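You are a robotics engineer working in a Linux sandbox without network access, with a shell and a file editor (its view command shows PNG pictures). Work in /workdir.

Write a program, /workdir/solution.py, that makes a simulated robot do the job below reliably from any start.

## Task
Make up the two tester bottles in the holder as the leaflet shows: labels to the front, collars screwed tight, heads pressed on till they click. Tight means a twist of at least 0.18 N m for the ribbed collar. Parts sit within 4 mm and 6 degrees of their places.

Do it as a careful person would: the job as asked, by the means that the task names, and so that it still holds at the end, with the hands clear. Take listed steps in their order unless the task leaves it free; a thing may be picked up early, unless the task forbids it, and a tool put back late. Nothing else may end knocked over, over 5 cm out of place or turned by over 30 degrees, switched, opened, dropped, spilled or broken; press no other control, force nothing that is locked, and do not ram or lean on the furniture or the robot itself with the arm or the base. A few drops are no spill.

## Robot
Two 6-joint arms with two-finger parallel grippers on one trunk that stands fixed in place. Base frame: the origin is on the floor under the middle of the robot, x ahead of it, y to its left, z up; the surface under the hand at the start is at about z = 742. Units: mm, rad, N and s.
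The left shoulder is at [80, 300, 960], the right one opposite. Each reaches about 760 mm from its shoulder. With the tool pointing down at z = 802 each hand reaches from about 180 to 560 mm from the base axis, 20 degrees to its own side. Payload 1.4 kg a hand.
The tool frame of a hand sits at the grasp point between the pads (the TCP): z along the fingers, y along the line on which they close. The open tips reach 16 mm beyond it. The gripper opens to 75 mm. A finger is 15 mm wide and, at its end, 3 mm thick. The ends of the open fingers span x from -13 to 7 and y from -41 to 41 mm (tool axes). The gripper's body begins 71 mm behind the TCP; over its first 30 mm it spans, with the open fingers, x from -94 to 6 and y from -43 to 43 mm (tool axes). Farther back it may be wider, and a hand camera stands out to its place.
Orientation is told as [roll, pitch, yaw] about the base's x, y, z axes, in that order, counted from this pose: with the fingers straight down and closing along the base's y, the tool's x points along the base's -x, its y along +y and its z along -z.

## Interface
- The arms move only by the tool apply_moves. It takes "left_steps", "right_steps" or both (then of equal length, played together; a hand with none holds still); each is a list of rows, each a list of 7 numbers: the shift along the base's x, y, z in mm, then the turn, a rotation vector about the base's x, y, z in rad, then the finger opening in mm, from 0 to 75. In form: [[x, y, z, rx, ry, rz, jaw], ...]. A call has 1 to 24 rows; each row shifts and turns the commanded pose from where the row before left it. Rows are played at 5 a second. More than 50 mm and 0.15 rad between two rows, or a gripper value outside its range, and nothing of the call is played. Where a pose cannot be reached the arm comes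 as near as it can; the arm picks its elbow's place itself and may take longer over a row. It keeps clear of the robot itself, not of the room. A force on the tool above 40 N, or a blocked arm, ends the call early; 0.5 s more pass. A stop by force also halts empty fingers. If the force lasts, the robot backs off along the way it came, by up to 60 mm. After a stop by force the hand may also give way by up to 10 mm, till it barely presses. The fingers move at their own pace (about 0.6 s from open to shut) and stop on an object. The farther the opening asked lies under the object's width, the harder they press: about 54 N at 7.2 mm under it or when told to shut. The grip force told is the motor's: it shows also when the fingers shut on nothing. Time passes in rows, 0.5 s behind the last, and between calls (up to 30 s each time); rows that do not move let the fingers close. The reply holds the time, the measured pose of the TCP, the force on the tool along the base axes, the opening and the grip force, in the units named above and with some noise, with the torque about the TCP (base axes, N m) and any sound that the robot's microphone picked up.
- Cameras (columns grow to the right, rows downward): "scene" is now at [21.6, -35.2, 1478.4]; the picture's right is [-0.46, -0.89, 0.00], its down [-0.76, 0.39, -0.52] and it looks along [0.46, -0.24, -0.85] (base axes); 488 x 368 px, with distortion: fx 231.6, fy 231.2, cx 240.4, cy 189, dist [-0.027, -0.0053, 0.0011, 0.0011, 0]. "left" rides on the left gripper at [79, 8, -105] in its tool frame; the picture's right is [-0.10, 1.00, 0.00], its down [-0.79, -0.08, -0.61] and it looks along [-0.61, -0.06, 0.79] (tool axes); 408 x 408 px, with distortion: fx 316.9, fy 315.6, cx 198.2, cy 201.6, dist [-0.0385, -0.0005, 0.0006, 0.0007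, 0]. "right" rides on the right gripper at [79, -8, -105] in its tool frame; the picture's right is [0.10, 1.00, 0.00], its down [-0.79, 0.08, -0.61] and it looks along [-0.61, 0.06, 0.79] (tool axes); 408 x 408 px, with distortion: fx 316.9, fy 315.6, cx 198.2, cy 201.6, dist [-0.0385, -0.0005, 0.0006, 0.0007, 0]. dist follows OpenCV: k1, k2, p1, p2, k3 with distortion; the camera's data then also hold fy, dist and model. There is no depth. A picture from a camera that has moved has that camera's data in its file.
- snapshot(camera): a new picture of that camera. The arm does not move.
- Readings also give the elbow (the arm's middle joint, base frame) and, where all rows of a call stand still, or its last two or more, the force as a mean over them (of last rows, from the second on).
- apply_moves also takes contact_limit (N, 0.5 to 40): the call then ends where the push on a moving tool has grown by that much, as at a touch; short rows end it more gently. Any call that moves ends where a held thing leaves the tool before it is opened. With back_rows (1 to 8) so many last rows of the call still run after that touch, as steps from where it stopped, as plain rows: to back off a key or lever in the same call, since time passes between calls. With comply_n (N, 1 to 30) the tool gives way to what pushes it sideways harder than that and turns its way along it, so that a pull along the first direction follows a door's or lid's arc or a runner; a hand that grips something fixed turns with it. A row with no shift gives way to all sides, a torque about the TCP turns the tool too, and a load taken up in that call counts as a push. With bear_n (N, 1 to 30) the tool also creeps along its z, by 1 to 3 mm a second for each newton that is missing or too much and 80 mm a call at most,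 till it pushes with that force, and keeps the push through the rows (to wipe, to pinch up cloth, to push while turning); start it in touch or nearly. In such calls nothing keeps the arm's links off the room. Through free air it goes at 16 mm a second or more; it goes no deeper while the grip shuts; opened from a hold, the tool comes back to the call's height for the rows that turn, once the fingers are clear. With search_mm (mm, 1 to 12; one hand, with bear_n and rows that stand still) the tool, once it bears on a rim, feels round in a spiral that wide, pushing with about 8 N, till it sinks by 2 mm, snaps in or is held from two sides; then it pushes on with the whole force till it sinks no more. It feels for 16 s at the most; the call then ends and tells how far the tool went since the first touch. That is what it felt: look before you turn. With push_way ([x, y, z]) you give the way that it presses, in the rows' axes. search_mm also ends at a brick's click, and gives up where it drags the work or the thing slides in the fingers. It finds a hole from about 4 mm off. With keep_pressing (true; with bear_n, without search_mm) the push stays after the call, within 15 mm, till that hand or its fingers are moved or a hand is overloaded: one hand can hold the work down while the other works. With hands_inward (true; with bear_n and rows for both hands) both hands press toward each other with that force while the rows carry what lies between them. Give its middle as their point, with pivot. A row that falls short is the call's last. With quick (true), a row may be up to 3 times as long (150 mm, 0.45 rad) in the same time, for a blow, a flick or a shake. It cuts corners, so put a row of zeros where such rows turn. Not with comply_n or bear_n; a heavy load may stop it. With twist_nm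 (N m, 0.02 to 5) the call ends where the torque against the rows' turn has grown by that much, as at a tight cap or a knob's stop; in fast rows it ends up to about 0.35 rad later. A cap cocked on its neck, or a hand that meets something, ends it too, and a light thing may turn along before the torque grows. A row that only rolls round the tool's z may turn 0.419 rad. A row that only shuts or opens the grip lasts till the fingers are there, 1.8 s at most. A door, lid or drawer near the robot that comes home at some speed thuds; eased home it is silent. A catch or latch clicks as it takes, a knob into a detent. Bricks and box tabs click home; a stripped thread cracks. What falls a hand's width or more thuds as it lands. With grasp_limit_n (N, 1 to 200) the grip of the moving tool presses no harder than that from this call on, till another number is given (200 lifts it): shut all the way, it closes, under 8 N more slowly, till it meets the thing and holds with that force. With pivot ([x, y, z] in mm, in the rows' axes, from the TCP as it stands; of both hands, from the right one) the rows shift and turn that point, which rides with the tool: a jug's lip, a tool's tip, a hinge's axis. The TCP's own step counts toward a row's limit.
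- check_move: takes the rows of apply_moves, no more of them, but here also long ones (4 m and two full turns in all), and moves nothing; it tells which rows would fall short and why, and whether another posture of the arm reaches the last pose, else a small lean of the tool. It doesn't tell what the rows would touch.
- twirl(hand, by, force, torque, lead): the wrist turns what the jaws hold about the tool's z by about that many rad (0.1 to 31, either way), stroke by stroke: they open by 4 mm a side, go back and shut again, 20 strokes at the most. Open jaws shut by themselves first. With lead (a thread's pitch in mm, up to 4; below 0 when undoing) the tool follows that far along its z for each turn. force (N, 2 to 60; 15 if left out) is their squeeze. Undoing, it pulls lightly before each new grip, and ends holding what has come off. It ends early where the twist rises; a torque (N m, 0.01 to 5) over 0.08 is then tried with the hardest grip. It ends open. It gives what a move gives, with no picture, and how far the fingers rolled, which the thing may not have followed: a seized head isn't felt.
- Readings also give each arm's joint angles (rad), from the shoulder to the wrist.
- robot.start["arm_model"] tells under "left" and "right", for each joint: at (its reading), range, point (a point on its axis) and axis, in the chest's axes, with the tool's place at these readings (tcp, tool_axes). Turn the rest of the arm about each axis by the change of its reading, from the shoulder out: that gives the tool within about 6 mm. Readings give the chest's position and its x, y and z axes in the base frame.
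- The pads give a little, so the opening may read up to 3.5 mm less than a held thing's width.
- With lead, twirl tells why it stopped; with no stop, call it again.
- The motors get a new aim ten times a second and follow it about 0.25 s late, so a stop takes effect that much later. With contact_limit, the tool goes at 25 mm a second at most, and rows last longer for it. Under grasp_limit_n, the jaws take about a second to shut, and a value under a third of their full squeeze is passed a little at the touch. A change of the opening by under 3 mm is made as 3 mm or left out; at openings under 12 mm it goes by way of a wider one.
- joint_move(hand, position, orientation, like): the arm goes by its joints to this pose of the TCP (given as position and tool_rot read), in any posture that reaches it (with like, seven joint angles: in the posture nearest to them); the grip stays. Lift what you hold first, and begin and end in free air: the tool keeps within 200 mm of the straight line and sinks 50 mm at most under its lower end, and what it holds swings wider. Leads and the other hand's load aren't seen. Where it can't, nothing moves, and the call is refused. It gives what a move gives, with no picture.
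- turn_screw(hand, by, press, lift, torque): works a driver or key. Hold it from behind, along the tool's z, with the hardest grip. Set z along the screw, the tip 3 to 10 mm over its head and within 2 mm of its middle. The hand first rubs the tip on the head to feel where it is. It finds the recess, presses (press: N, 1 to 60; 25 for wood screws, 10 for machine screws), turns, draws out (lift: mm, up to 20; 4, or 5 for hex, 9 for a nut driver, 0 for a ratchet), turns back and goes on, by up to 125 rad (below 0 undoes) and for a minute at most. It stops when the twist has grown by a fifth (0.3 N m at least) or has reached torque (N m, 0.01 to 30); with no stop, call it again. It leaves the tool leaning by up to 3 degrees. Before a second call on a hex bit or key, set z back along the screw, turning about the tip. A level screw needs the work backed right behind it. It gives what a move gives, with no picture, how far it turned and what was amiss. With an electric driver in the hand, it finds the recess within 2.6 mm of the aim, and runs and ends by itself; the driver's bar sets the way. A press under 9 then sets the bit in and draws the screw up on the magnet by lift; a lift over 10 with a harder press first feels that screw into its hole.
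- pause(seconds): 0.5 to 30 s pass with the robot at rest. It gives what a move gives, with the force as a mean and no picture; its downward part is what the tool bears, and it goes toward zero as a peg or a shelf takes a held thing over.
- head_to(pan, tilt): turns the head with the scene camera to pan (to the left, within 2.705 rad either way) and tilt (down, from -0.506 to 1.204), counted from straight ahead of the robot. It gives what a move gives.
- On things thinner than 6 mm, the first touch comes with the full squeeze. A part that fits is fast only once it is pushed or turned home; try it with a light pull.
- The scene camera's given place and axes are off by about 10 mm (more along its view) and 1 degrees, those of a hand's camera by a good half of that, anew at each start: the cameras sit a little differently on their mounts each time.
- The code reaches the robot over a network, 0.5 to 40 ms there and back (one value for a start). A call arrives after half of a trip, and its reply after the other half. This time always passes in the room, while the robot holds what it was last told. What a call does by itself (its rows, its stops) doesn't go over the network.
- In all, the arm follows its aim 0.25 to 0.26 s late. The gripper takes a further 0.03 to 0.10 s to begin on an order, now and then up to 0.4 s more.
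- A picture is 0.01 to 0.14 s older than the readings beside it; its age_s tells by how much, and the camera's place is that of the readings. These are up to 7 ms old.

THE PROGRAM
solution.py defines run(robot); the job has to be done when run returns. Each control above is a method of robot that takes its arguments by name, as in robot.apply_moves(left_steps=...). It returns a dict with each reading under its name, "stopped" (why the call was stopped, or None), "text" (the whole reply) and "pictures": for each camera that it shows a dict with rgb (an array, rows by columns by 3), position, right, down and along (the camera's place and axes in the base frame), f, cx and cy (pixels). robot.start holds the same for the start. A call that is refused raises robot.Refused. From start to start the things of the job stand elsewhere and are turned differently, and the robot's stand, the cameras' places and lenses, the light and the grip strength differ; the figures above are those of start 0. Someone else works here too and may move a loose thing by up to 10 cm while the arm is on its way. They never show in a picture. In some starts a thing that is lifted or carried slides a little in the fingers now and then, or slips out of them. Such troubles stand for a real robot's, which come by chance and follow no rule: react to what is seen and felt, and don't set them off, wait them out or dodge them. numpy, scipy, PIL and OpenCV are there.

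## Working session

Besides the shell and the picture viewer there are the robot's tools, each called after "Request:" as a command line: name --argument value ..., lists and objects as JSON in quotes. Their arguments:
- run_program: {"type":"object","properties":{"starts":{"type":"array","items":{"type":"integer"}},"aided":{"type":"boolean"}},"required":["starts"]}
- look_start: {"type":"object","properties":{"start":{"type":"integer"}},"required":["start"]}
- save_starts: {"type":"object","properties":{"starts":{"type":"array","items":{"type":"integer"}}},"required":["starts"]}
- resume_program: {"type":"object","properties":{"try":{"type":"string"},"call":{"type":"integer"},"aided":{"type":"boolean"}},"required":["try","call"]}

Start 0 reads:
clock: 0.0
left_position: [307.3, 299.0, 1030.6]
left_tool_rot: [-0.004, 0.002, -0.003]
left_contact_force: [-0.7, 0.4, -1.0]
left_moment: [0.02, -0.02, 0.0]
left_finger_gap: 75.1
left_finger_force: 0.0
left_joint angles: [0.002, 0.091, 0.0, 1.529, 1.524, 1.567, -0.002]
left_elbow: [104.1, 299.8, 1223.1]
right_position: [254.5, -300.5, 1030.5]
right_tool_rot: [0.005, 0.003, 0.004]
right_contact_force: [0.5, 0.2, 1.3]
right_moment: [-0.01, 0.0, 0.02]
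right_finger_gap: 75.1
right_finger_force: 0.1
right_joint angles: [-0.005, -0.108, 0.0, 1.726, 1.527, 1.566, -0.007]
right_elbow: [52.1, -300.0, 1222.2]
chest position: [-0.0, -0.2, 960.0]
chest axes: [[1.0, 0.0, 0.0], [0.0, 1.0, 0.0], [0.0, 0.0, 1.0]]
head pan, tilt: [-0.48, 1.021]
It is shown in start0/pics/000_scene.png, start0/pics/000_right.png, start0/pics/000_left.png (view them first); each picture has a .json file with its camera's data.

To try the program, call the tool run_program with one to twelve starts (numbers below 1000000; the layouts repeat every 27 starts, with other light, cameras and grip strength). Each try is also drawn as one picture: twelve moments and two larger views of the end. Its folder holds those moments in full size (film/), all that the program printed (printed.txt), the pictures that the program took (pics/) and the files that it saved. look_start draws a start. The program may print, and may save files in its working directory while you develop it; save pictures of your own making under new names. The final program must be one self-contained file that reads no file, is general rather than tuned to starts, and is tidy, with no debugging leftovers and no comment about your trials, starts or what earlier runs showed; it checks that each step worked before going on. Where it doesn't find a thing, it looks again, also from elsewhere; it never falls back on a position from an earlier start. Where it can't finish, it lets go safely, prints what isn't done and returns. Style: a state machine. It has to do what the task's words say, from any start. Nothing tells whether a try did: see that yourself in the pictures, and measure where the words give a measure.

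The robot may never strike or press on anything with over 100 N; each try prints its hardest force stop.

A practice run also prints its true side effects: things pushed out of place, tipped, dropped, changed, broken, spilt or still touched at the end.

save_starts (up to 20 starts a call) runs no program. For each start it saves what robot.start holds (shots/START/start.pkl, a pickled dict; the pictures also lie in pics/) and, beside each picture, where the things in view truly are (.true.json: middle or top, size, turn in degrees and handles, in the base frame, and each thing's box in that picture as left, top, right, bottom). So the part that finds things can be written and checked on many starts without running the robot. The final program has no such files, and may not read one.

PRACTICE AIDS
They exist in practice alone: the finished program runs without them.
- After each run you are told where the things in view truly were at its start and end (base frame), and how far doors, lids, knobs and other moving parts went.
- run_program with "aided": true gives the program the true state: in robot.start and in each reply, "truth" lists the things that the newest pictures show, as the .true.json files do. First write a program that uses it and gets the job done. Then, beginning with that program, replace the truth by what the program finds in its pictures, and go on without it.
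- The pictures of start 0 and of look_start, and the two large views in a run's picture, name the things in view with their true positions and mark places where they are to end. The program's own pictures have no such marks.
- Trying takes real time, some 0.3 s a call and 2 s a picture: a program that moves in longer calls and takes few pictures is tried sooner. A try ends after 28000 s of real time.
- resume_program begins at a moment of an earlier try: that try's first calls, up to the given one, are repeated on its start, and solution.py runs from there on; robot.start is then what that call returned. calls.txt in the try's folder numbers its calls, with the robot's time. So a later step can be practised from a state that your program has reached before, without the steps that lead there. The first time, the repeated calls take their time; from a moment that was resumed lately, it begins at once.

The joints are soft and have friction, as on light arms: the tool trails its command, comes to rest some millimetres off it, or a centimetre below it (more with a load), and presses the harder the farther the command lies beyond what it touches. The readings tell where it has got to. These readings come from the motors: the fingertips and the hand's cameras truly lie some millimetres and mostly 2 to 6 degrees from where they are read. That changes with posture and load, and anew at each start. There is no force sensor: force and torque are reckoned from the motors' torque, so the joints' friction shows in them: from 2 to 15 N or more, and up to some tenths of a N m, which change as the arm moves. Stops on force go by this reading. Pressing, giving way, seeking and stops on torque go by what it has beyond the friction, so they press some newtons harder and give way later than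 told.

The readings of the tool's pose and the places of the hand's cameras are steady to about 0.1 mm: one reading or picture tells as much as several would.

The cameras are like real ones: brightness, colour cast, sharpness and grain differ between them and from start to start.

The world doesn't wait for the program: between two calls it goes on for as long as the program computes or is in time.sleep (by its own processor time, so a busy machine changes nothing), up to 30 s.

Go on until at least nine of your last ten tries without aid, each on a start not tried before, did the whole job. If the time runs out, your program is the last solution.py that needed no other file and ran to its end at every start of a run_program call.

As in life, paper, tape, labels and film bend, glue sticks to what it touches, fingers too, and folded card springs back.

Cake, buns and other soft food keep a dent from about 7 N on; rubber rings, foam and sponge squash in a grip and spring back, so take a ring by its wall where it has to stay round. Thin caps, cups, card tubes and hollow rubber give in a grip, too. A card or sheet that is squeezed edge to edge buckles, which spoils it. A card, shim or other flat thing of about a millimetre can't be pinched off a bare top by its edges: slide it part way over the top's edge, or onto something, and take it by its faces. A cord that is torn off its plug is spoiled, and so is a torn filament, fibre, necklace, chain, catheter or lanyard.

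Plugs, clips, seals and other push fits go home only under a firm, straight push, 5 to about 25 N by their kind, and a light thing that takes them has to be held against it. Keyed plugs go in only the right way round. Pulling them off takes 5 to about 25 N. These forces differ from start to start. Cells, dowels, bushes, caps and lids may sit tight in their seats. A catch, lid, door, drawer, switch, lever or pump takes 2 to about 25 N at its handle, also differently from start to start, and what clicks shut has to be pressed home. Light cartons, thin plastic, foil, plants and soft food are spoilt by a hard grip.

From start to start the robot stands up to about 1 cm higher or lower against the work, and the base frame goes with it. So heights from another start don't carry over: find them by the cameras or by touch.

```bash
cd /workdir && ls -laR . | head -50 && cat start0/pics/*.json; nproc; python3 -V
```

```text
.:
total 16
drwxr-xr-x  4 agent agent 4096 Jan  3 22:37 .
drwxr-xr-x 22 root  root  4096 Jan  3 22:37 ..
drwxr-xr-x  2 agent agent 4096 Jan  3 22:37 pics
drwxr-xr-x  3 agent agent 4096 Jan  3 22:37 start0

./pics:
total 8
drwxr-xr-x 2 agent agent 4096 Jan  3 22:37 .
drwxr-xr-x 4 agent agent 4096 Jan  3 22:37 ..

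./start0:
total 12
drwxr-xr-x 3 agent agent 4096 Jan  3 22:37 .
drwxr-xr-x 4 agent agent 4096 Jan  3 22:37 ..
drwxr-xr-x 2 agent agent 4096 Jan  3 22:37 pics

./start0/pics:
total 800
drwxr-xr-x 2 agent agent   4096 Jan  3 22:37 .
drwxr-xr-x 3 agent agent   4096 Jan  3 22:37 ..
-rw-r--r-- 1 agent agent    276 Jan  1  1970 000_left.json
-rw-r--r-- 1 agent agent 236018 Jan  1  1970 000_left.png
-rw-r--r-- 1 agent agent    276 Jan  1  1970 000_right.json
-rw-r--r-- 1 agent agent 266042 Jan  1  1970 000_right.png
-rw-r--r-- 1 agent agent    274 Jan  1  1970 000_scene.json
-rw-r--r-- 1 agent agent 291322 Jan  1  1970 000_scene.png
{"position": [227.7, 306.2, 1135.4], "right": [0.1003, 0.995, -0.0049], "down": [0.7878, -0.0764, 0.6112], "along": [0.6077, -0.0652, -0.7915], "f": 316.9, "cx": 198.2, "cy": 201.6, "fy": 315.6, "dist": [-0.0385, -0.0005, 0.0006, 0.0007, 0], "model": "radial", "age_s": 0.043}{"position": [176.1, -309.4, 1135.7], "right": [-0.1009, 0.9948, 0.0043], "down": [0.7888, 0.0774, 0.6098], "along": [0.6063, 0.0649, -0.7926], "f": 316.9, "cx": 198.2, "cy": 201.6, "fy": 315.6, "dist": [-0.0385, -0.0005, 0.0006, 0.0007, 0], "model": "radial", "age_s": 0.056}{"position": [21.6, -35.2, 1478.4], "right": [-0.4624, -0.8867, 0.0], "down": [-0.7563, 0.3944, -0.5221], "along": [0.4629, -0.2414, -0.8529], "f": 231.6, "cx": 240.4, "cy": 189.0, "fy": 231.2, "dist": [-0.027, -0.0053, 0.0011, 0.0011, 0], "model": "radial", "age_s": 0.048}2
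Python 3.13.15
```

View /workdir/start0/pics/000_scene.png

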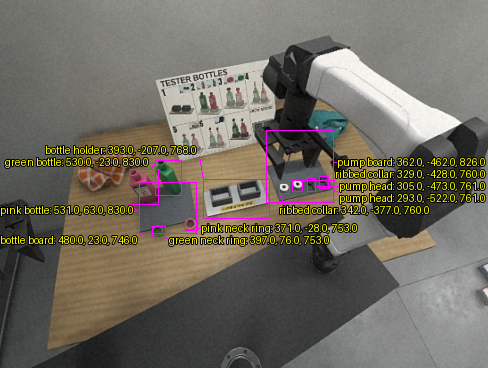

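View /workdir/start0/pics/000_right.png

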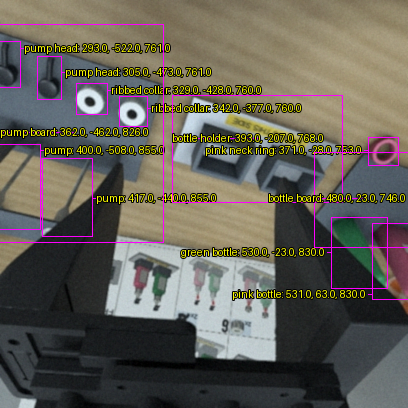

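View /workdir/start0/pics/000_left.png

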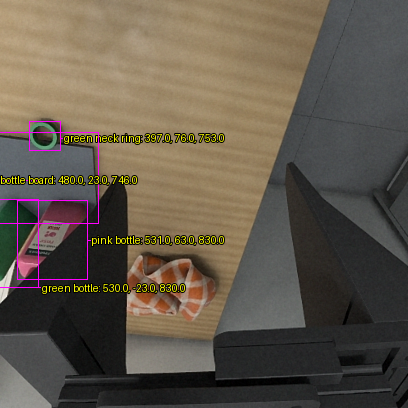

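Request:
save_starts --starts '[0,1,2,3,4,5,6,7,8,9,10,11]'

```text
shots/0: start.pkl, pics/000_scene.true.json, pics/000_right.true.json, pics/000_left.true.json
shots/1: start.pkl, pics/000_scene.true.json, pics/000_right.true.json, pics/000_left.true.json
shots/2: start.pkl, pics/000_scene.true.json, pics/000_right.true.json, pics/000_left.true.json
shots/3: start.pkl, pics/000_scene.true.json, pics/000_right.true.json, pics/000_left.true.json
shots/4: start.pkl, pics/000_scene.true.json, pics/000_right.true.json, pics/000_left.true.json
shots/5: start.pkl, pics/000_scene.true.json, pics/000_right.true.json, pics/000_left.true.json
shots/6: start.pkl, pics/000_scene.true.json, pics/000_right.true.json, pics/000_left.true.json
shots/7: start.pkl, pics/000_scene.true.json, pics/000_right.true.json, pics/000_left.true.json
shots/8: start.pkl, pics/000_scene.true.json, pics/000_right.true.json, pics/000_left.true.json
shots/9: start.pkl, pics/000_scene.true.json, pics/000_right.true.json, pics/000_left.true.json
shots/10: start.pkl, pics/000_scene.true.json, pics/000_right.true.json, pics/000_left.true.json
shots/11: start.pkl, pics/000_scene.true.json, pics/000_right.true.json, pics/000_left.true.json
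```

Request:
look_start --start 1

```text
clock: 0.0
left_position: [308.7, 300.7, 1032.9]
left_tool_rot: [0.002, -0.005, -0.002]
left_contact_force: [-0.9, 0.8, -0.1]
left_moment: [0.02, -0.01, 0.0]
left_finger_gap: 75.1
left_finger_force: 0.1
left_joint angles: [-0.002, 0.093, 0.0, 1.518, 1.527, 1.573, -0.002]
left_elbow: [103.8, 299.9, 1223.1]
right_position: [246.2, -474.4, 1033.5]
right_tool_rot: [-0.01, -0.003, -0.002]
right_contact_force: [0.8, 0.1, 1.0]
right_moment: [-0.03, 0.01, 0.01]
right_finger_gap: 75.1
right_finger_force: 0.1
right_joint angles: [-0.646, 0.073, 0.0, 1.534, 1.524, 1.576, -0.642]
right_elbow: [92.0, -324.0, 1223.1]
chest position: [-0.2, 0.0, 960.1]
chest axes: [[1.0, 0.0, 0.0], [0.0, 1.0, 0.0], [0.0, 0.0, 1.0]]
head pan, tilt: [0.059, 0.918]
pictures: runs/002_start1/pics/000_scene.png, runs/002_start1/pics/000_right.png, runs/002_start1/pics/000_left.png
```

```bash
cd /workdir && cat shots/0/pics/000_scene.true.json; echo; cat shots/0/pics/000_right.true.json; echo; ls -R shots/0 runs; python3 -c "
import pickle
d=pickle.load(open('shots/0/start.pkl','rb'))
for k,v in d.items():
    if k!='pictures': print(k,repr(v))
for k,v in d['pictures'].items():
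    print(k,{a:(b if a!='rgb' else b.shape) for a,b in v.items()})
"; pip list 2>/dev/null; free -g; which gcc g++ cc
```

```text
{"time_s": 0.0, "things": [{"name": "green bottle", "centre": [530.0, -23.0, 830.0], "size": [56.0, 38.0, 160.0], "yaw": 27.0, "tilt": 0, "foot_top_z": [750.0, 910.0], "box": [155, 160, 181, 195]}, {"name": "green neck ring", "centre": [397.0, 76.0, 753.0], "size": [37.0, 35.0, 12.0], "yaw": -99.0, "tilt": 16, "foot_top_z": [742.0, 764.0], "box": [152, 226, 165, 237]}, {"name": "pump", "centre": [417.0, -440.0, 855.0], "size": [23.0, 23.0, 186.0], "yaw": -104.0, "tilt": 0, "foot_top_z": [762.0, 948.0]}, {"name": "pink bottle", "centre": [531.0, 63.0, 830.0], "size": [56.0, 38.0, 160.0], "yaw": -104.0, "tilt": 0, "foot_top_z": [750.0, 910.0], "box": [129, 169, 158, 204]}, {"name": "pink neck ring", "centre": [371.0, -28.0, 753.0], "size": [37.0, 35.0, 12.0], "yaw": 112.0, "tilt": 15, "foot_top_z": [740.0, 765.0], "box": [185, 219, 197, 230]}, {"name": "pump", "centre": [400.0, -508.0, 855.0], "size": [23.0, 23.0, 186.0], "yaw": -104.0, "tilt": 0, "foot_top_z": [762.0, 948.0]}, {"name": "ribbed collar", "centre": [342.0, -377.0, 760.0], "size": [32.0, 30.0, 20.0], "yaw": -104.0, "tilt": 0, "foot_top_z": [750.0, 770.0], "box": [279, 183, 289, 193]}, {"name": "pump head", "centre": [305.0, -473.0, 761.0], "size": [24.0, 50.0, 22.0], "yaw": -104.0, "tilt": 0, "foot_top_z": [750.0, 772.0], "box": [307, 178, 315, 191]}, {"name": "ribbed collar", "centre": [329.0, -428.0, 760.0], "size": [32.0, 30.0, 20.0], "yaw": -104.0, "tilt": 0, "foot_top_z": [750.0, 770.0], "box": [292, 180, 302, 191]}, {"name": "pump head", "centre": [293.0, -522.0, 761.0], "size": [24.0, 50.0, 22.0], "yaw": -104.0, "tilt": 0, "foot_top_z": [750.0, 772.0], "box": [319, 176, 328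, 188]}, {"name": "bottle holder", "centre": [393.0, -207.0, 768.0], "size": [220.0, 100.0, 52.0], "yaw": -104.0, "tilt": 0, "foot_top_z": [742.0, 794.0], "box": [203, 179, 269, 218]}, {"name": "pump board", "centre": [362.0, -462.0, 826.0], "size": [210.0, 160.0, 168.0], "yaw": -104.0, "tilt": 0, "foot_top_z": [742.0, 910.0], "box": [266, 130, 333, 202]}, {"name": "bottle board", "centre": [480.0, 23.0, 746.0], "size": [190.0, 160.0, 8.0], "yaw": -104.0, "tilt": 0, "foot_top_z": [742.0, 750.0], "box": [139, 182, 196, 233]}]}
{"time_s": 0.0, "things": [{"name": "green bottle", "centre": [530.0, -23.0, 830.0], "size": [56.0, 38.0, 160.0], "yaw": 27.0, "tilt": 0, "foot_top_z": [750.0, 910.0], "box": [331, 217, 387, 288]}, {"name": "green neck ring", "centre": [397.0, 76.0, 753.0], "size": [37.0, 35.0, 12.0], "yaw": -99.0, "tilt": 16, "foot_top_z": [742.0, 764.0]}, {"name": "pump", "centre": [417.0, -440.0, 855.0], "size": [23.0, 23.0, 186.0], "yaw": -104.0, "tilt": 0, "foot_top_z": [762.0, 948.0], "box": [42, 158, 92, 236]}, {"name": "pink bottle", "centre": [531.0, 63.0, 830.0], "size": [56.0, 38.0, 160.0], "yaw": -104.0, "tilt": 0, "foot_top_z": [750.0, 910.0], "box": [372, 223, 414, 299]}, {"name": "pink neck ring", "centre": [371.0, -28.0, 753.0], "size": [37.0, 35.0, 12.0], "yaw": 112.0, "tilt": 15, "foot_top_z": [740.0, 765.0], "box": [368, 137, 398, 165]}, {"name": "pump", "centre": [400.0, -508.0, 855.0], "size": [23.0, 23.0, 186.0], "yaw": -104.0, "tilt": 0, "foot_top_z": [762.0, 948.0], "box": [-16, 144, 40, 229]}, {"name": "ribbed collar", "centre": [342.0, -377.0, 760.0], "size": [32.0, 30.0, 20.0], "yaw": -104.0, "tilt": 0, "foot_top_z": [750.0, 770.0], "box": [119, 96, 147, 126]}, {"name": "pump head", "centre": [305.0, -473.0, 761.0], "size": [24.0, 50.0, 22.0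], "yaw": -104.0, "tilt": 0, "foot_top_z": [750.0, 772.0], "box": [37, 56, 61, 99]}, {"name": "ribbed collar", "centre": [329.0, -428.0, 760.0], "size": [32.0, 30.0, 20.0], "yaw": -104.0, "tilt": 0, "foot_top_z": [750.0, 770.0], "box": [76, 83, 107, 114]}, {"name": "pump head", "centre": [293.0, -522.0, 761.0], "size": [24.0, 50.0, 22.0], "yaw": -104.0, "tilt": 0, "foot_top_z": [750.0, 772.0], "box": [-7, 41, 20, 87]}, {"name": "bottle holder", "centre": [393.0, -207.0, 768.0], "size": [220.0, 100.0, 52.0], "yaw": -104.0, "tilt": 0, "foot_top_z": [742.0, 794.0], "box": [172, 95, 342, 202]}, {"name": "pump board", "centre": [362.0, -462.0, 826.0], "size": [210.0, 160.0, 168.0], "yaw": -104.0, "tilt": 0, "foot_top_z": [742.0, 910.0], "box": [-16, 24, 163, 242]}, {"name": "bottle board", "centre": [480.0, 23.0, 746.0], "size": [190.0, 160.0, 8.0], "yaw": -104.0, "tilt": 0, "foot_top_z": [742.0, 750.0], "box": [314, 152, 413, 247]}]}
runs:
002_start1

runs/002_start1:
pics

runs/002_start1/pics:
000_left.json
000_left.png
000_right.json
000_right.png
000_scene.json
000_scene.png

shots/0:
pics
start.pkl

shots/0/pics:
000_left.json
000_left.png
000_left.true.json
000_right.json
000_right.png
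000_right.true.json
000_scene.json
000_scene.png
000_scene.true.json
stopped None
text 'clock: 0.0\nleft_position: [307.3, 299.0, 1030.6]\nleft_tool_rot: [-0.004, 0.002, -0.003]\nleft_contact_force: [-0.7, 0.4, -1.0]\nleft_moment: [0.02, -0.02, 0.0]\nleft_finger_gap: 75.1\nleft_finger_force: 0.0\nleft_joint angles: [0.002, 0.091, 0.0, 1.529, 1.524, 1.567, -0.002]\nleft_elbow: [104.1, 299.8, 1223.1]\nright_position: [254.5, -300.5, 1030.5]\nright_tool_rot: [0.005, 0.003, 0.004]\nright_contact_force: [0.5, 0.2, 1.3]\nright_moment: [-0.01, 0.0, 0.02]\nright_finger_gap: 75.1\nright_finger_force: 0.1\nright_joint angles: [-0.005, -0.108, 0.0, 1.726, 1.527, 1.566, -0.007]\nright_elbow: [52.1, -300.0, 1222.2]\nchest position: [-0.0, -0.2, 960.0]\nchest axes: [[1.0, 0.0, 0.0], [0.0, 1.0, 0.0], [0.0, 0.0, 1.0]]\nhead pan, tilt: [-0.48, 1.021]'
clock 0.0
left_position [307.3, 299.0, 1030.6]
left_tool_rot [-0.004, 0.002, -0.003]
left_contact_force [-0.7, 0.4, -1.0]
left_moment [0.02, -0.02, 0.0]
left_finger_gap 75.1
left_finger_force 0.0
left_joint angles [0.002, 0.091, 0.0, 1.529, 1.524, 1.567, -0.002]
left_elbow [104.1, 299.8, 1223.1]
right_position [254.5, -300.5, 1030.5]
right_tool_rot [0.005, 0.003, 0.004]
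right_contact_force [0.5, 0.2, 1.3]
right_moment [-0.01, 0.0, 0.02]
right_finger_gap 75.1
right_finger_force 0.1
right_joint angles [-0.005, -0.108, 0.0, 1.726, 1.527, 1.566, -0.007]
right_elbow [52.1, -300.0, 1222.2]
chest position [-0.0, -0.2, 960.0]
chest axes [[1.0, 0.0, 0.0], [0.0, 1.0, 0.0], [0.0, 0.0, 1.0]]
head pan, tilt [-0.48, 1.021]
arm_model {'left': {'at': [0.00192, 0.09093, 0.00017, 1.52856, 1.52332, 1.56661, -0.00175], 'range': [[-2.58309, 3.01942], [-1.53589, 2.05949], [0.0, 0.0], [0.03491, 3.05433], [-1.53589, 1.53589], [0.03491, 3.10669], [-2.05949, 2.05949]], 'point': [[60.0, 300.0, -40.9], [80.0, 299.9, 0.0], [80.0, 299.9, 0.0], [104.0, 299.9, 262.9], [351.6, 299.4, 310.9], [391.0, 299.4, 236.9], [351.5, 299.3, 201.6]], 'axis': [[0.0, 0.0, -1.0], [0.0019, 1.0, 0.0], [0.0, 0.0, 0.0], [0.0019, 1.0, 0.0], [0.0019, 1.0, 0.0], [1.0, -0.0019, -0.0012], [0.0012, 0.0042, 1.0]], 'slides': [False, False, False, False, False, False, False], 'tcp': [307.3, 298.9, 70.7], 'tool_axes': [[-1.0, 0.0036, 0.0012], [0.0036, 1.0, -0.0042], [-0.0012, -0.0042, -1.0]]}, 'right': {'at': [-0.00489, -0.10734, 0.0, 1.72578, 1.52629, 1.56591, -0.00768], 'range': [[-2.58309, 3.01942], [-1.53589, 2.05949], [0.0, 0.0], [0.03491, 3.05433], [-1.53589, 1.53589], [0.03491, 3.10669], [-2.05949, 2.05949]], 'point': [[60.0, -300.0, -40.9], [80.0, -300.1, 0.0], [80.0, -300.1, 0.0], [51.7, -299.9, 262.5], [299.3, -301.1, 310.8], [338.5, -301.4, 236.6], [298.9, -301.0, 201.5]], 'axis': [[0.0, 0.0, 1.0], [0.0049, 1.0, 0.0], [0.0, 0.0, 0.0], [0.0049, 1.0, 0.0], [0.0049, 1.0, 0.0], [-1.0, 0.0049, 0.0032], [-0.0031, 0.0048, -1.0]], 'slides': [False, False, False, False, False, False, False], 'tcp': [254.5, -300.5, 70.6], 'tool_axes': [[-1.0, -0.0028, 0.0031], [-0.0028, 1.0, 0.0048], [-0.0031, 0.0048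, -1.0]]}}
scene {'position': array([  21.6,  -35.2, 1478.4]), 'right': array([-0.4624, -0.8867,  0.    ]), 'down': array([-0.7563,  0.3944, -0.5221]), 'along': array([ 0.4629, -0.2414, -0.8529]), 'f': 231.6, 'cx': 240.4, 'cy': 189.0, 'fy': 231.2, 'dist': array([-0.027 , -0.0053,  0.0011,  0.0011,  0.    ]), 'model': 'radial', 'age_s': 0.048, 'rgb': (368, 488, 3)}
right {'position': array([ 176.1, -309.4, 1135.7]), 'right': array([-0.1009,  0.9948,  0.0043]), 'down': array([0.7888, 0.0774, 0.6098]), 'along': array([ 0.6063,  0.0649, -0.7926]), 'f': 316.9, 'cx': 198.2, 'cy': 201.6, 'fy': 315.6, 'dist': array([-0.0385, -0.0005,  0.0006,  0.0007,  0.    ]), 'model': 'radial', 'age_s': 0.056, 'rgb': (408, 408, 3)}
left {'position': array([ 227.7,  306.2, 1135.4]), 'right': array([ 0.1003,  0.995 , -0.0049]), 'down': array([ 0.7878, -0.0764,  0.6112]), 'along': array([ 0.6077, -0.0652, -0.7915]), 'f': 316.9, 'cx': 198.2, 'cy': 201.6, 'fy': 315.6, 'dist': array([-0.0385, -0.0005,  0.0006,  0.0007,  0.    ]), 'model': 'radial', 'age_s': 0.043, 'rgb': (408, 408, 3)}
               total        used        free      shared  buff/cache   available
Mem:               3           0           3           0           0           3
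Swap:              0           0           0which: no gcc in (/usr/local/sbin:/usr/local/bin:/usr/sbin:/usr/bin:/sbin:/bin)
which: no g++ in (/usr/local/sbin:/usr/local/bin:/usr/sbin:/usr/bin:/sbin:/bin)
which: no cc in (/usr/local/sbin:/usr/local/bin:/usr/sbin:/usr/bin:/sbin:/bin)
```

```bash
cd /workdir && python3 -c "
from PIL import Image
ims=[Image.open(f'shots/{i}/pics/000_scene.png') for i in range(12)]
W,H=ims[0].size
m=Image.new('RGB',(W*4,H*3))
for i,im in enumerate(ims): m.paste(im,((i%4)*W,(i//4)*H))
m.save('/tmp/m.png')
ims[0].crop((110,50,350,250)).resize((1440,1200),Image.BICUBIC).save('/tmp/c.png')
"
```

```text
(no output)
```

View /tmp/m.png

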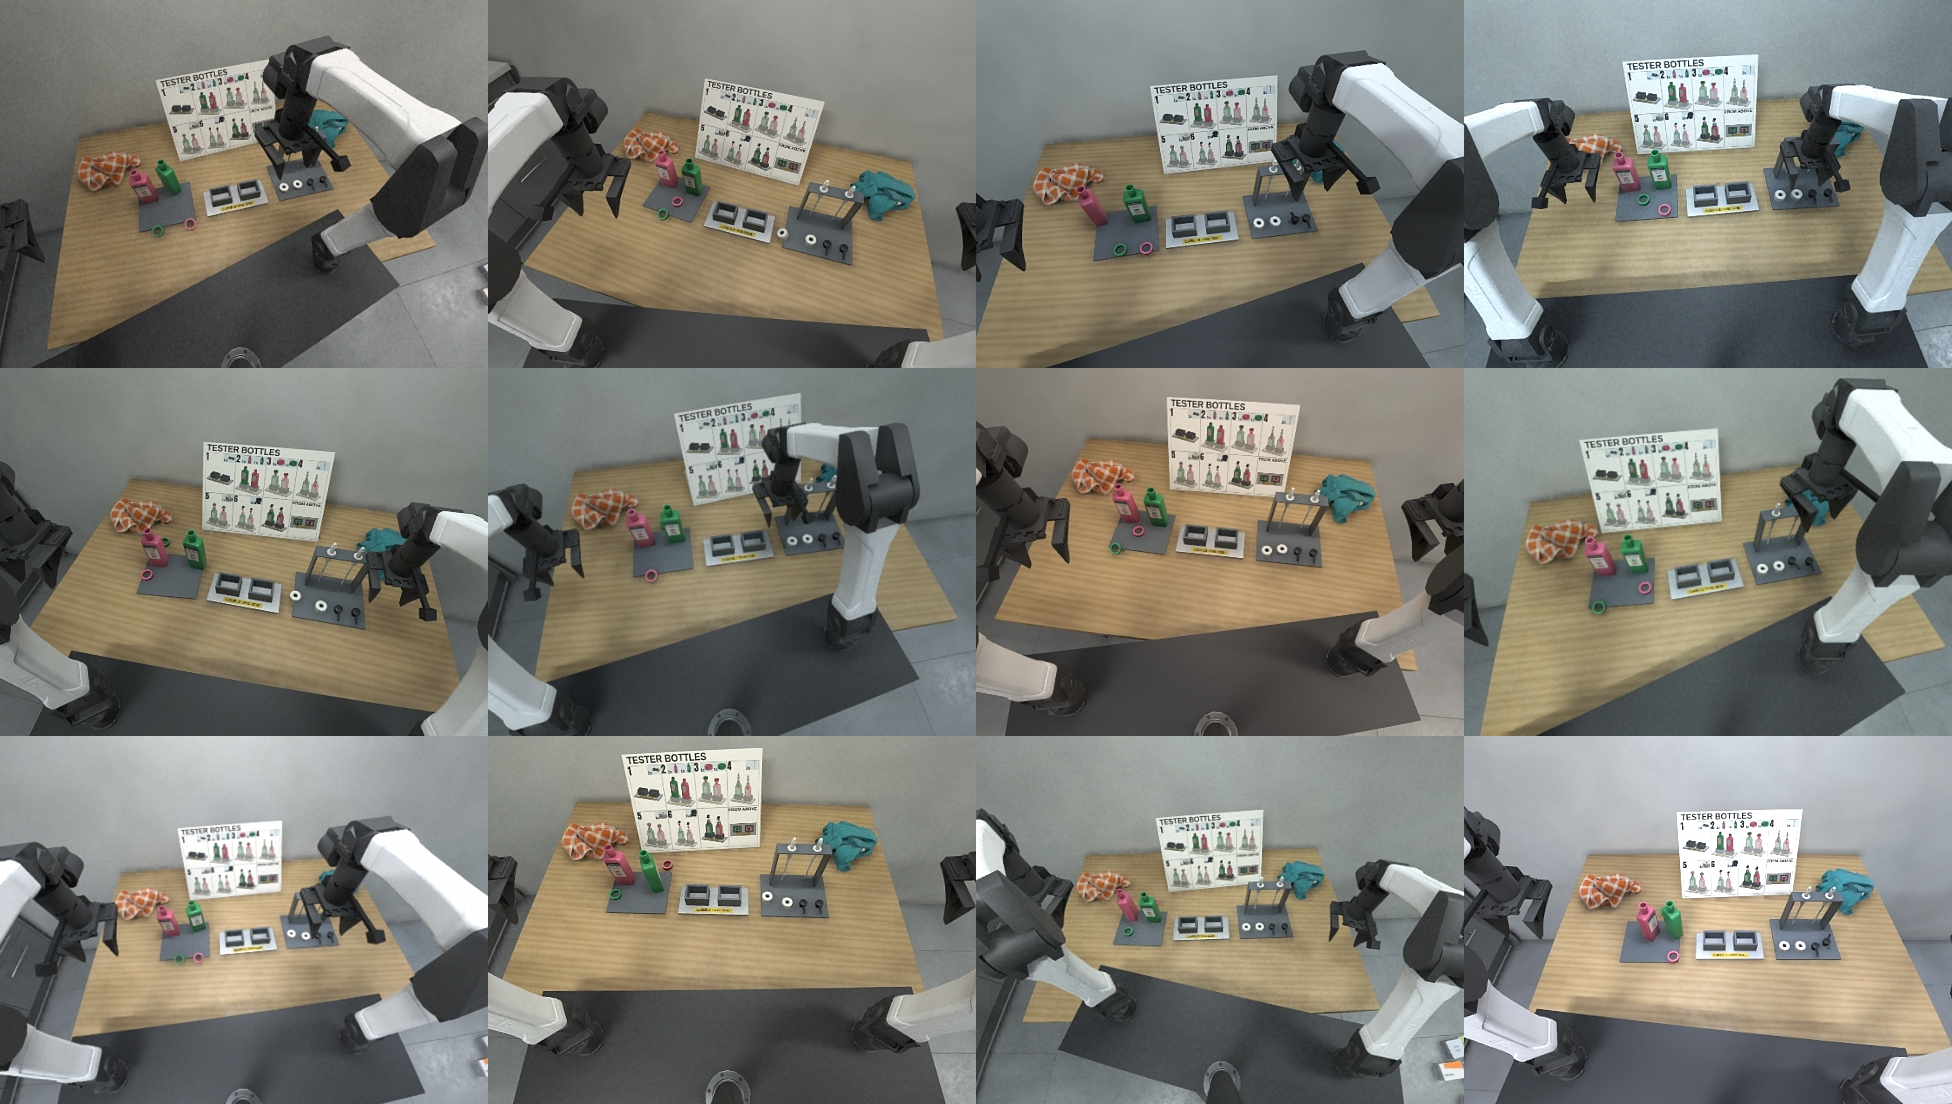

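View /tmp/c.png

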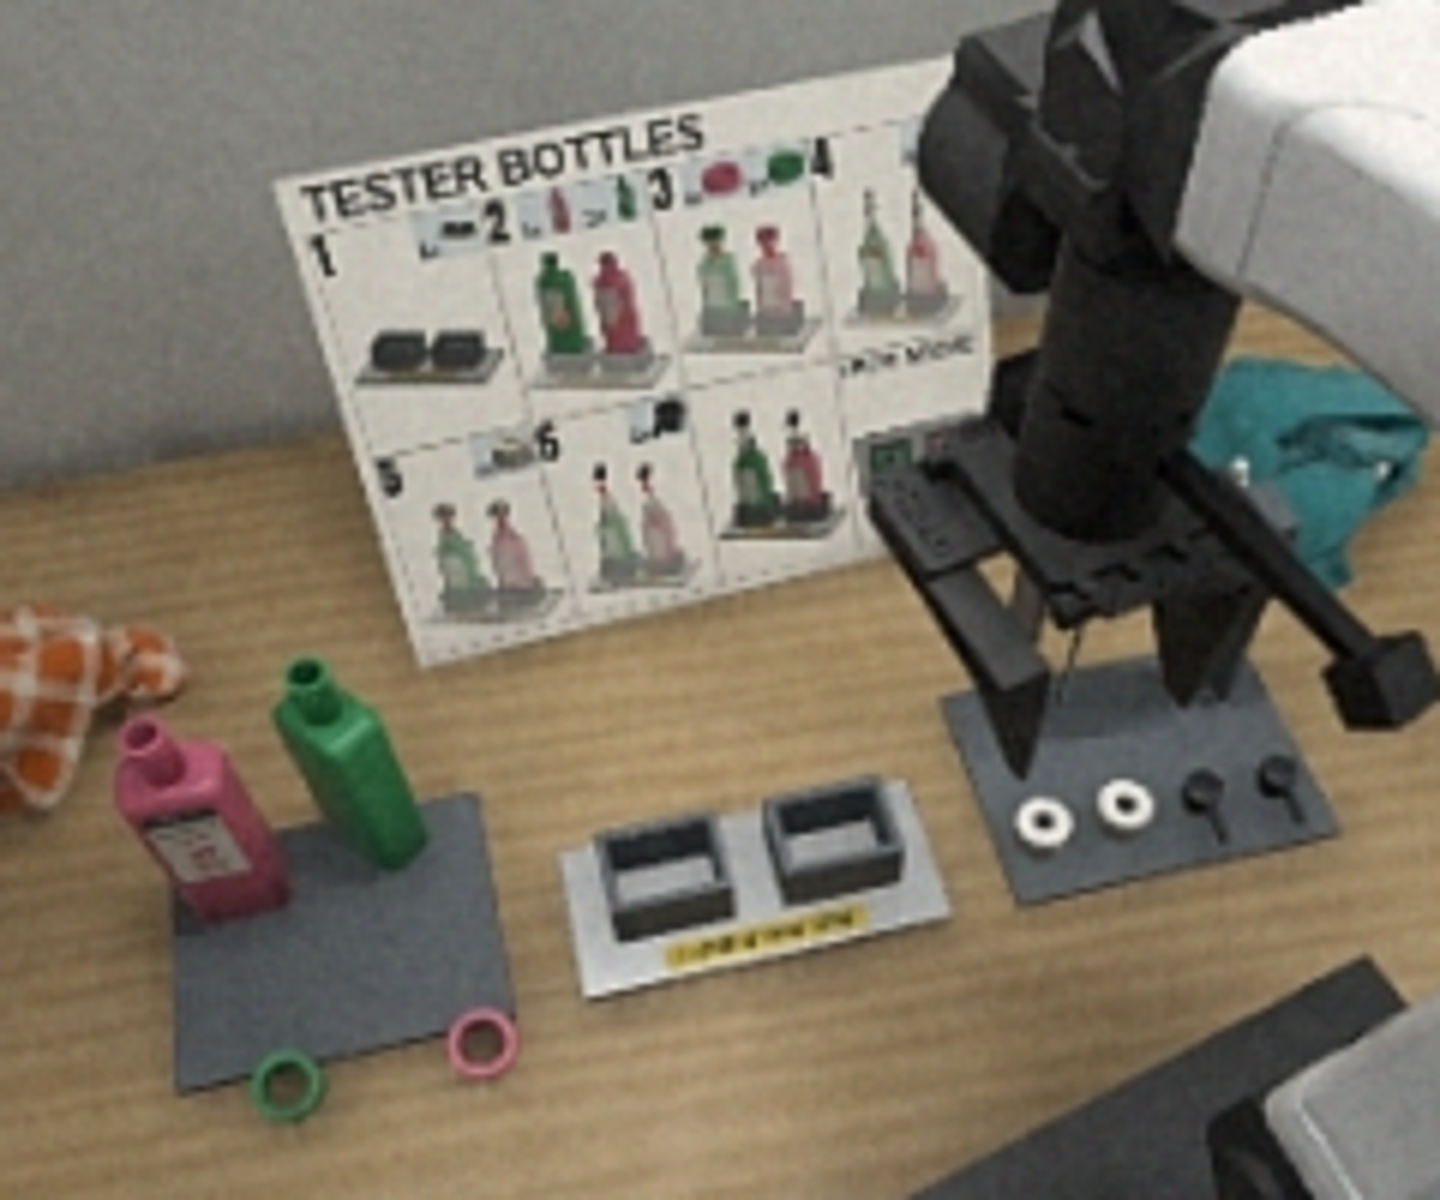

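Request:
save_starts --starts '[12,13,14,15,16,17,18,19,20,21,22,23,24,25,26,27,28,29,54,55]'

```text
shots/12: start.pkl, pics/000_scene.true.json, pics/000_right.true.json, pics/000_left.true.json
shots/13: start.pkl, pics/000_scene.true.json, pics/000_right.true.json, pics/000_left.true.json
shots/14: start.pkl, pics/000_scene.true.json, pics/000_right.true.json, pics/000_left.true.json
shots/15: start.pkl, pics/000_scene.true.json, pics/000_right.true.json, pics/000_left.true.json
shots/16: start.pkl, pics/000_scene.true.json, pics/000_right.true.json, pics/000_left.true.json
shots/17: start.pkl, pics/000_scene.true.json, pics/000_right.true.json, pics/000_left.true.json
shots/18: start.pkl, pics/000_scene.true.json, pics/000_right.true.json, pics/000_left.true.json
shots/19: start.pkl, pics/000_scene.true.json, pics/000_right.true.json, pics/000_left.true.json
shots/20: start.pkl, pics/000_scene.true.json, pics/000_right.true.json, pics/000_left.true.json
shots/21: start.pkl, pics/000_scene.true.json, pics/000_right.true.json, pics/000_left.true.json
shots/22: start.pkl, pics/000_scene.true.json, pics/000_right.true.json, pics/000_left.true.json
shots/23: start.pkl, pics/000_scene.true.json, pics/000_right.true.json, pics/000_left.true.json
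shots/24: start.pkl, pics/000_scene.true.json, pics/000_right.true.json, pics/000_left.true.json
shots/25: start.pkl, pics/000_scene.true.json, pics/000_right.true.json, pics/000_left.true.json
shots/26: start.pkl, pics/000_scene.true.json, pics/000_right.true.json, pics/000_left.true.json
shots/27: start.pkl, pics/000_scene.true.json, pics/000_right.true.json, pics/000_left.true.json
shots/28: start.pkl, pics/000_scene.true.json, pics/000_right.true.json, pics/000_left.true.json
shots/29: start.pkl, pics/000_scene.true.json, pics/000_right.true.json, pics/000_left.true.json
shots/54: start.pkl, pics/000_scene.true.json, pics/000_right.true.json, pics/000_left.true.json
shots/55: start.pkl, pics/000_scene.true.json, pics/000_right.true.json, pics/000_left.true.json
```

```bash
cd /workdir && cat > tab.py <<'E'
import json,glob,numpy as np,pickle
for s in list(range(30))+[54,55]:
    T={}
    L=[]
    for c in ('scene','right','left'):
        for t in json.load(open(f'shots/{s}/pics/000_{c}.true.json'))['things']:
            k=(t['name'],tuple(t.get('centre',[])))
            T[k]=t
    L=list(T.values())
    h=[t for t in L if t['name']=='bottle holder'][0]
    a=np.radians(h['yaw']+90);R=np.array([[np.cos(a),np.sin(a)],[-np.sin(a),np.cos(a)]])
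    d=pickle.load(open(f'shots/{s}/start.pkl','rb'))
    print(s,'H',h['centre'],h['yaw']+90,'L',d['left_position'],'R',d['right_position'],d['pictures']['scene']['f'],d['pictures']['left']['f'],d['pictures']['right']['f'],d['pictures']['left']['rgb'].shape,d['pictures']['scene']['rgb'].shape)
    o=''
    for t in sorted(L,key=lambda t:t['name']):
        if t is h: continue
        p=R@(np.array(t['centre'][:2])-h['centre'][:2])
        n=''.join(w[0:2] for w in t['name'].split())
        o+=f" {n}({p[0]:.0f},{p[1]:.0f},{t['centre'][2]-h['foot_top_z'][0]:.0f}|{(t['yaw']-h['yaw']+180)%360-180:.0f}"+(f"/{t['tilt']}" if t['tilt'] else '')+")"
    print('   ',o)
E
python3 tab.py; python3 -m pip list 2>/dev/null; python3 -c "
import cv2,scipy,numpy;print(cv2.__version__,scipy.__version__,numpy.__version__)
import pkgutil;print([m.name for m in pkgutil.iter_modules() if 'site-packages' in str(m.module_finder)])"
```

```text
0 H [393.0, -207.0, 768.0] -14.0 L [307.3, 299.0, 1030.6] R [254.5, -300.5, 1030.5] 231.6 316.9 316.9 (408, 408, 3) (368, 488, 3)
     bobo(29,244,4|0) grbo(88,212,88|131) grneri(-65,276,11|5/16) pibo(69,295,88|0) pineri(-65,168,11|-144/15) pu(80,-220,113|0) pu(80,-290,113|0) pubo(32,-255,84|0) puhe(-21,-279,19|0) puhe(-21,-330,19|0) rico(-8,-177,18|0) rico(-9,-230,18|0)
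1 H [467.0, -3.0, 773.0] -12.0 L [308.7, 300.7, 1032.9] R [246.2, -474.4, 1033.5] 250.3 316.9 316.9 (408, 408, 3) (368, 488, 3)
     bobo(39,241,4|-5) grbo(73,188,88|-5) grneri(-49,254,12|15/19) pibo(83,288,88|-5) pineri(10,227,14|121) pu(78,-220,113|0) pu(78,-290,113|0) pubo(30,-255,84|0) puhe(-23,-279,19|0) puhe(-23,-329,19|0) rico(-11,-144,16|81/29) rico(-10,-229,18|0)
2 H [427.0, -94.0, 764.0] -10.0 L [307.9, 300.2, 1026.4] R [299.3, -315.8, 1026.3] 262.8 316.9 316.9 (408, 408, 3) (368, 488, 3)
     bobo(23,231,4|3) grbo(66,182,88|3) grneri(-43,242,14|25) pibo(77,315,88|-74) pineri(-46,165,14|-63) pu(77,-220,113|0) pu(78,-290,113|0) pubo(30,-255,84|0) puhe(-1,-293,17|178/19) puhe(-24,-329,19|0) rico(-11,-177,18|0) rico(-10,-229,18|0)
3 H [443.0, -83.0, 775.0] 1.0 L [399.9, 300.5, 884.8] R [399.2, -300.6, 884.4] 258.3 316.9 316.9 (408, 408, 3) (368, 488, 3)
4.12.0 1.16.1 2.3.5
['OpenGL', 'PIL', 'absl', 'etils', 'fsspec', 'glfw', 'importlib_resources', 'mujoco', 'numpy', 'scipy', 'typing_extensions', 'zipp']Traceback (most recent call last):
  File "/workdir/tab.py", line 19, in <module>
    o+=f" {n}({p[0]:.0f},{p[1]:.0f},{t['centre'][2]-h['foot_top_z'][0]:.0f}|{(t['yaw']-h['yaw']+180)%360-180:.0f}"+(f"/{t['tilt']}" if t['tilt'] else '')+")"
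                                                                              ~^^^^^^^
KeyError: 'yaw'
```

```bash
cd /workdir && sed -i "s/(t\['yaw'\]-h/(t.get('yaw',np.nan)-h/; s/if t\['tilt'\] else/if t.get('tilt') else/" tab.py && python3 tab.py; grep -o '{"name": "[a-z ]*", "centre[^}]*}' shots/3/pics/000_scene.true.json | grep -v yaw
```

```text
0 H [393.0, -207.0, 768.0] -14.0 L [307.3, 299.0, 1030.6] R [254.5, -300.5, 1030.5] 231.6 316.9 316.9 (408, 408, 3) (368, 488, 3)
     bobo(29,244,4|0) grbo(88,212,88|131) grneri(-65,276,11|5/16) pibo(69,295,88|0) pineri(-65,168,11|-144/15) pu(80,-220,113|0) pu(80,-290,113|0) pubo(32,-255,84|0) puhe(-21,-279,19|0) puhe(-21,-330,19|0) rico(-8,-177,18|0) rico(-9,-230,18|0)
1 H [467.0, -3.0, 773.0] -12.0 L [308.7, 300.7, 1032.9] R [246.2, -474.4, 1033.5] 250.3 316.9 316.9 (408, 408, 3) (368, 488, 3)
     bobo(39,241,4|-5) grbo(73,188,88|-5) grneri(-49,254,12|15/19) pibo(83,288,88|-5) pineri(10,227,14|121) pu(78,-220,113|0) pu(78,-290,113|0) pubo(30,-255,84|0) puhe(-23,-279,19|0) puhe(-23,-329,19|0) rico(-11,-144,16|81/29) rico(-10,-229,18|0)
2 H [427.0, -94.0, 764.0] -10.0 L [307.9, 300.2, 1026.4] R [299.3, -315.8, 1026.3] 262.8 316.9 316.9 (408, 408, 3) (368, 488, 3)
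     bobo(23,231,4|3) grbo(66,182,88|3) grneri(-43,242,14|25) pibo(77,315,88|-74) pineri(-46,165,14|-63) pu(77,-220,113|0) pu(78,-290,113|0) pubo(30,-255,84|0) puhe(-1,-293,17|178/19) puhe(-24,-329,19|0) rico(-11,-177,18|0) rico(-10,-229,18|0)
3 H [443.0, -83.0, 775.0] 1.0 L [399.9, 300.5, 884.8] R [399.2, -300.6, 884.4] 258.3 316.9 316.9 (408, 408, 3) (368, 488, 3)
     bobo(34,231,4|-1) grbo(73,181,88|-1) grneri(18,242,14|-115) orto(232,456,26|nan) pibo(75,281,88|-1) pineri(-25,176,14|88) pu(76,-226,113|-1) pubo(27,-261,84|-1) puhe(-26,-283,19|-1) puhe(-28,-333,19|-1) rico(-11,-181,18|-1) rico(-12,-233,18|-1) tet-(253,-462,28|nan) tele(309,62,132|-1)
4 H [438.0, 63.0, 768.0] -2.0 L [245.9, 482.3, 1028.0] R [398.7, -300.1, 884.4] 266.6 316.9 316.9 (408, 408, 3) (368, 488, 3)
     bobo(20,245,4|5) grbo(73,172,88|-6) grneri(144,317,6|82) pibo(56,298,88|5) pineri(-2,320,14|79) pu(78,-219,112|0) pu(77,-289,112|0) pubo(29,-255,84|0) puhe(-23,-279,19|0) puhe(-24,-329,19|0) rico(8,-152,18|-49) rico(-11,-229,18|0) tet-(249,-465,27|nan)
5 H [420.0, -175.0, 774.0] -9.0 L [397.8, 300.8, 885.2] R [399.0, -298.9, 884.3] 256.5 316.9 316.9 (408, 408, 3) (368, 488, 3)
     bobo(28,244,4|0) grbo(68,195,88|0) orto(233,456,27|nan) pibo(68,295,88|0) pineri(-59,279,12|-113/20) pu(79,-220,113|0) pu(79,-290,113|0) pubo(31,-255,84|0) puhe(-21,-280,19|0) puhe(-21,-329,19|0) rico(-9,-178,18|0) rico(-9,-229,18|0) tet-(253,-463,28|nan) tele(327,-69,133|7)
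{"name": "orange towel", "centre": [667.0, 377.0, 775.0], "corners": [[579.0, 423.0, 767.0], [664.0, 260.0, 765.0], [717.0, 260.0, 750.0], [714.0, 481.0, 769.0]], "top_z": 823.0, "own_corners": [[717.0, 260.0, 750.0], [622.0, 385.0, 752.0], [707.0, 418.0, 786.0], [704.0, 301.0, 791.0]], "lies_open": 0.17, "box": [101, 133, 159, 170]}Traceback (most recent call last):
  File "/workdir/tab.py", line 10, in <module>
    h=[t for t in L if t['name']=='bottle holder'][0]
      ~~~~~~~~~~~~~~~~~~~~~~~~~~~~~~~~~~~~~~~~~~~~^^^
IndexError: list index out of range
```

```bash
cd /workdir && cat shots/6/pics/000_scene.true.json | head -c 3000; echo; for i in 6 7 8 9; do python3 -c "
import json
for c in ('scene','left','right'):
  print($i,c,[t['name'] for t in json.load(open('shots/$i/pics/000_%s.true.json'%c))['things']])"; done
```

```text
{"time_s": 0.0, "things": [{"name": "green bottle", "centre": [579.0, 113.0, 833.0], "size": [56.0, 38.0, 160.0], "yaw": -106.0, "tilt": 0, "foot_top_z": [753.0, 913.0], "box": [168, 119, 193, 160]}, {"name": "green neck ring", "centre": [489.0, 258.0, 757.0], "size": [37.0, 35.0, 12.0], "yaw": 74.0, "tilt": 23, "foot_top_z": [745.0, 770.0], "box": [133, 174, 146, 186]}, {"name": "pump", "centre": [502.0, -283.0, 858.0], "size": [23.0, 23.0, 186.0], "yaw": -104.0, "tilt": 0, "foot_top_z": [765.0, 951.0], "box": [302, 120, 319, 160]}, {"name": "pink bottle", "centre": [606.0, 209.0, 833.0], "size": [56.0, 38.0, 160.0], "yaw": -106.0, "tilt": 0, "foot_top_z": [753.0, 913.0], "box": [136, 116, 165, 155]}, {"name": "pink neck ring", "centre": [546.0, 184.0, 759.0], "size": [37.0, 35.0, 12.0], "yaw": -108.0, "tilt": 0, "foot_top_z": [753.0, 765.0], "box": [157, 158, 168, 169]}, {"name": "pump", "centre": [485.0, -351.0, 858.0], "size": [23.0, 23.0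, 186.0], "yaw": -104.0, "tilt": 0, "foot_top_z": [765.0, 951.0], "box": [323, 122, 344, 161]}, {"name": "ribbed collar", "centre": [415.0, -222.0, 763.0], "size": [32.0, 30.0, 20.0], "yaw": 71.0, "tilt": 0, "foot_top_z": [753.0, 773.0], "box": [285, 178, 296, 189]}, {"name": "pump head", "centre": [390.0, -317.0, 764.0], "size": [24.0, 50.0, 22.0], "yaw": -104.0, "tilt": 0, "foot_top_z": [753.0, 775.0], "box": [318, 179, 326, 193]}, {"name": "ribbed collar", "centre": [414.0, -271.0, 763.0], "size": [32.0, 30.0, 20.0], "yaw": -104.0, "tilt": 0, "foot_top_z": [753.0, 773.0], "box": [300, 176, 311, 188]}, {"name": "pump head", "centre": [378.0, -365.0, 764.0], "size": [24.0, 50.0, 22.0], "yaw": -104.0, "tilt": 0, "foot_top_z": [753.0, 775.0], "box": [333, 180, 342, 195]}, {"name": "pump board", "centre": [447.0, -306.0, 829.0], "size": [210.0, 160.0, 168.0], "yaw": -104.0, "tilt": 0, "foot_top_z": [745.0, 913.0], "box": [279, 124, 353, 199]}, {"name": "bottle board", "centre": [554.0, 172.0, 749.0], "size": [190.0, 160.0, 8.0], "yaw": -106.0, "tilt": 0, "foot_top_z": [745.0, 753.0], "box": [132, 142, 200, 187]}]}
6 scene ['green bottle', 'green neck ring', 'pump', 'pink bottle', 'pink neck ring', 'pump', 'ribbed collar', 'pump head', 'ribbed collar', 'pump head', 'pump board', 'bottle board']
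6 left ['green bottle', 'green neck ring', 'pump', 'pink bottle', 'pink neck ring', 'pump', 'ribbed collar', 'pump head', 'ribbed collar', 'pump head', 'pump board', 'bottle board']
6 right ['green bottle', 'green neck ring', 'pump', 'pink bottle', 'pink neck ring', 'pump', 'ribbed collar', 'pump head', 'ribbed collar', 'pump head', 'pump board', 'bottle board']
7 scene ['green bottle', 'green neck ring', 'pump', 'pink bottle', 'pink neck ring', 'pump', 'ribbed collar', 'pump head', 'ribbed collar', 'pump head', 'pump board', 'bottle holder', 'bottle board']
7 left ['green bottle', 'green neck ring', 'pump', 'pink bottle', 'pink neck ring', 'pump', 'ribbed collar', 'pump head', 'ribbed collar', 'pump head', 'pump board', 'bottle holder', 'bottle board']
7 right ['green bottle', 'green neck ring', 'pump', 'pink bottle', 'pink neck ring', 'pump', 'ribbed collar', 'pump head', 'ribbed collar', 'pump head', 'pump board', 'bottle holder', 'bottle board']
8 scene ['green bottle', 'green neck ring', 'pump', 'pink bottle', 'pink neck ring', 'ribbed collar', 'pump head', 'ribbed collar', 'pump head', 'pump board', 'bottle holder', 'bottle board']
8 left ['green bottle', 'green neck ring', 'pump', 'pink bottle', 'pink neck ring', 'ribbed collar', 'pump head', 'ribbed collar', 'pump head', 'pump board', 'bottle holder', 'bottle board']
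8 right ['green bottle', 'green neck ring', 'pump', 'pink bottle', 'pink neck ring', 'ribbed collar', 'pump head', 'ribbed collar', 'pump head', 'pump board', 'bottle holder', 'bottle board']
9 scene ['green bottle', 'green neck ring', 'pump', 'pink bottle', 'pink neck ring', 'pump', 'ribbed collar', 'pump head', 'ribbed collar', 'pump head', 'bottle board', 'pump board']
9 left ['green bottle', 'green neck ring', 'pump', 'pink bottle', 'pink neck ring', 'pump', 'ribbed collar', 'pump head', 'ribbed collar', 'pump head', 'bottle board', 'pump board']
9 right ['green bottle', 'green neck ring', 'pump', 'pink bottle', 'pink neck ring', 'pump', 'ribbed collar', 'pump head', 'ribbed collar', 'pump head', 'bottle board', 'pump board']
```

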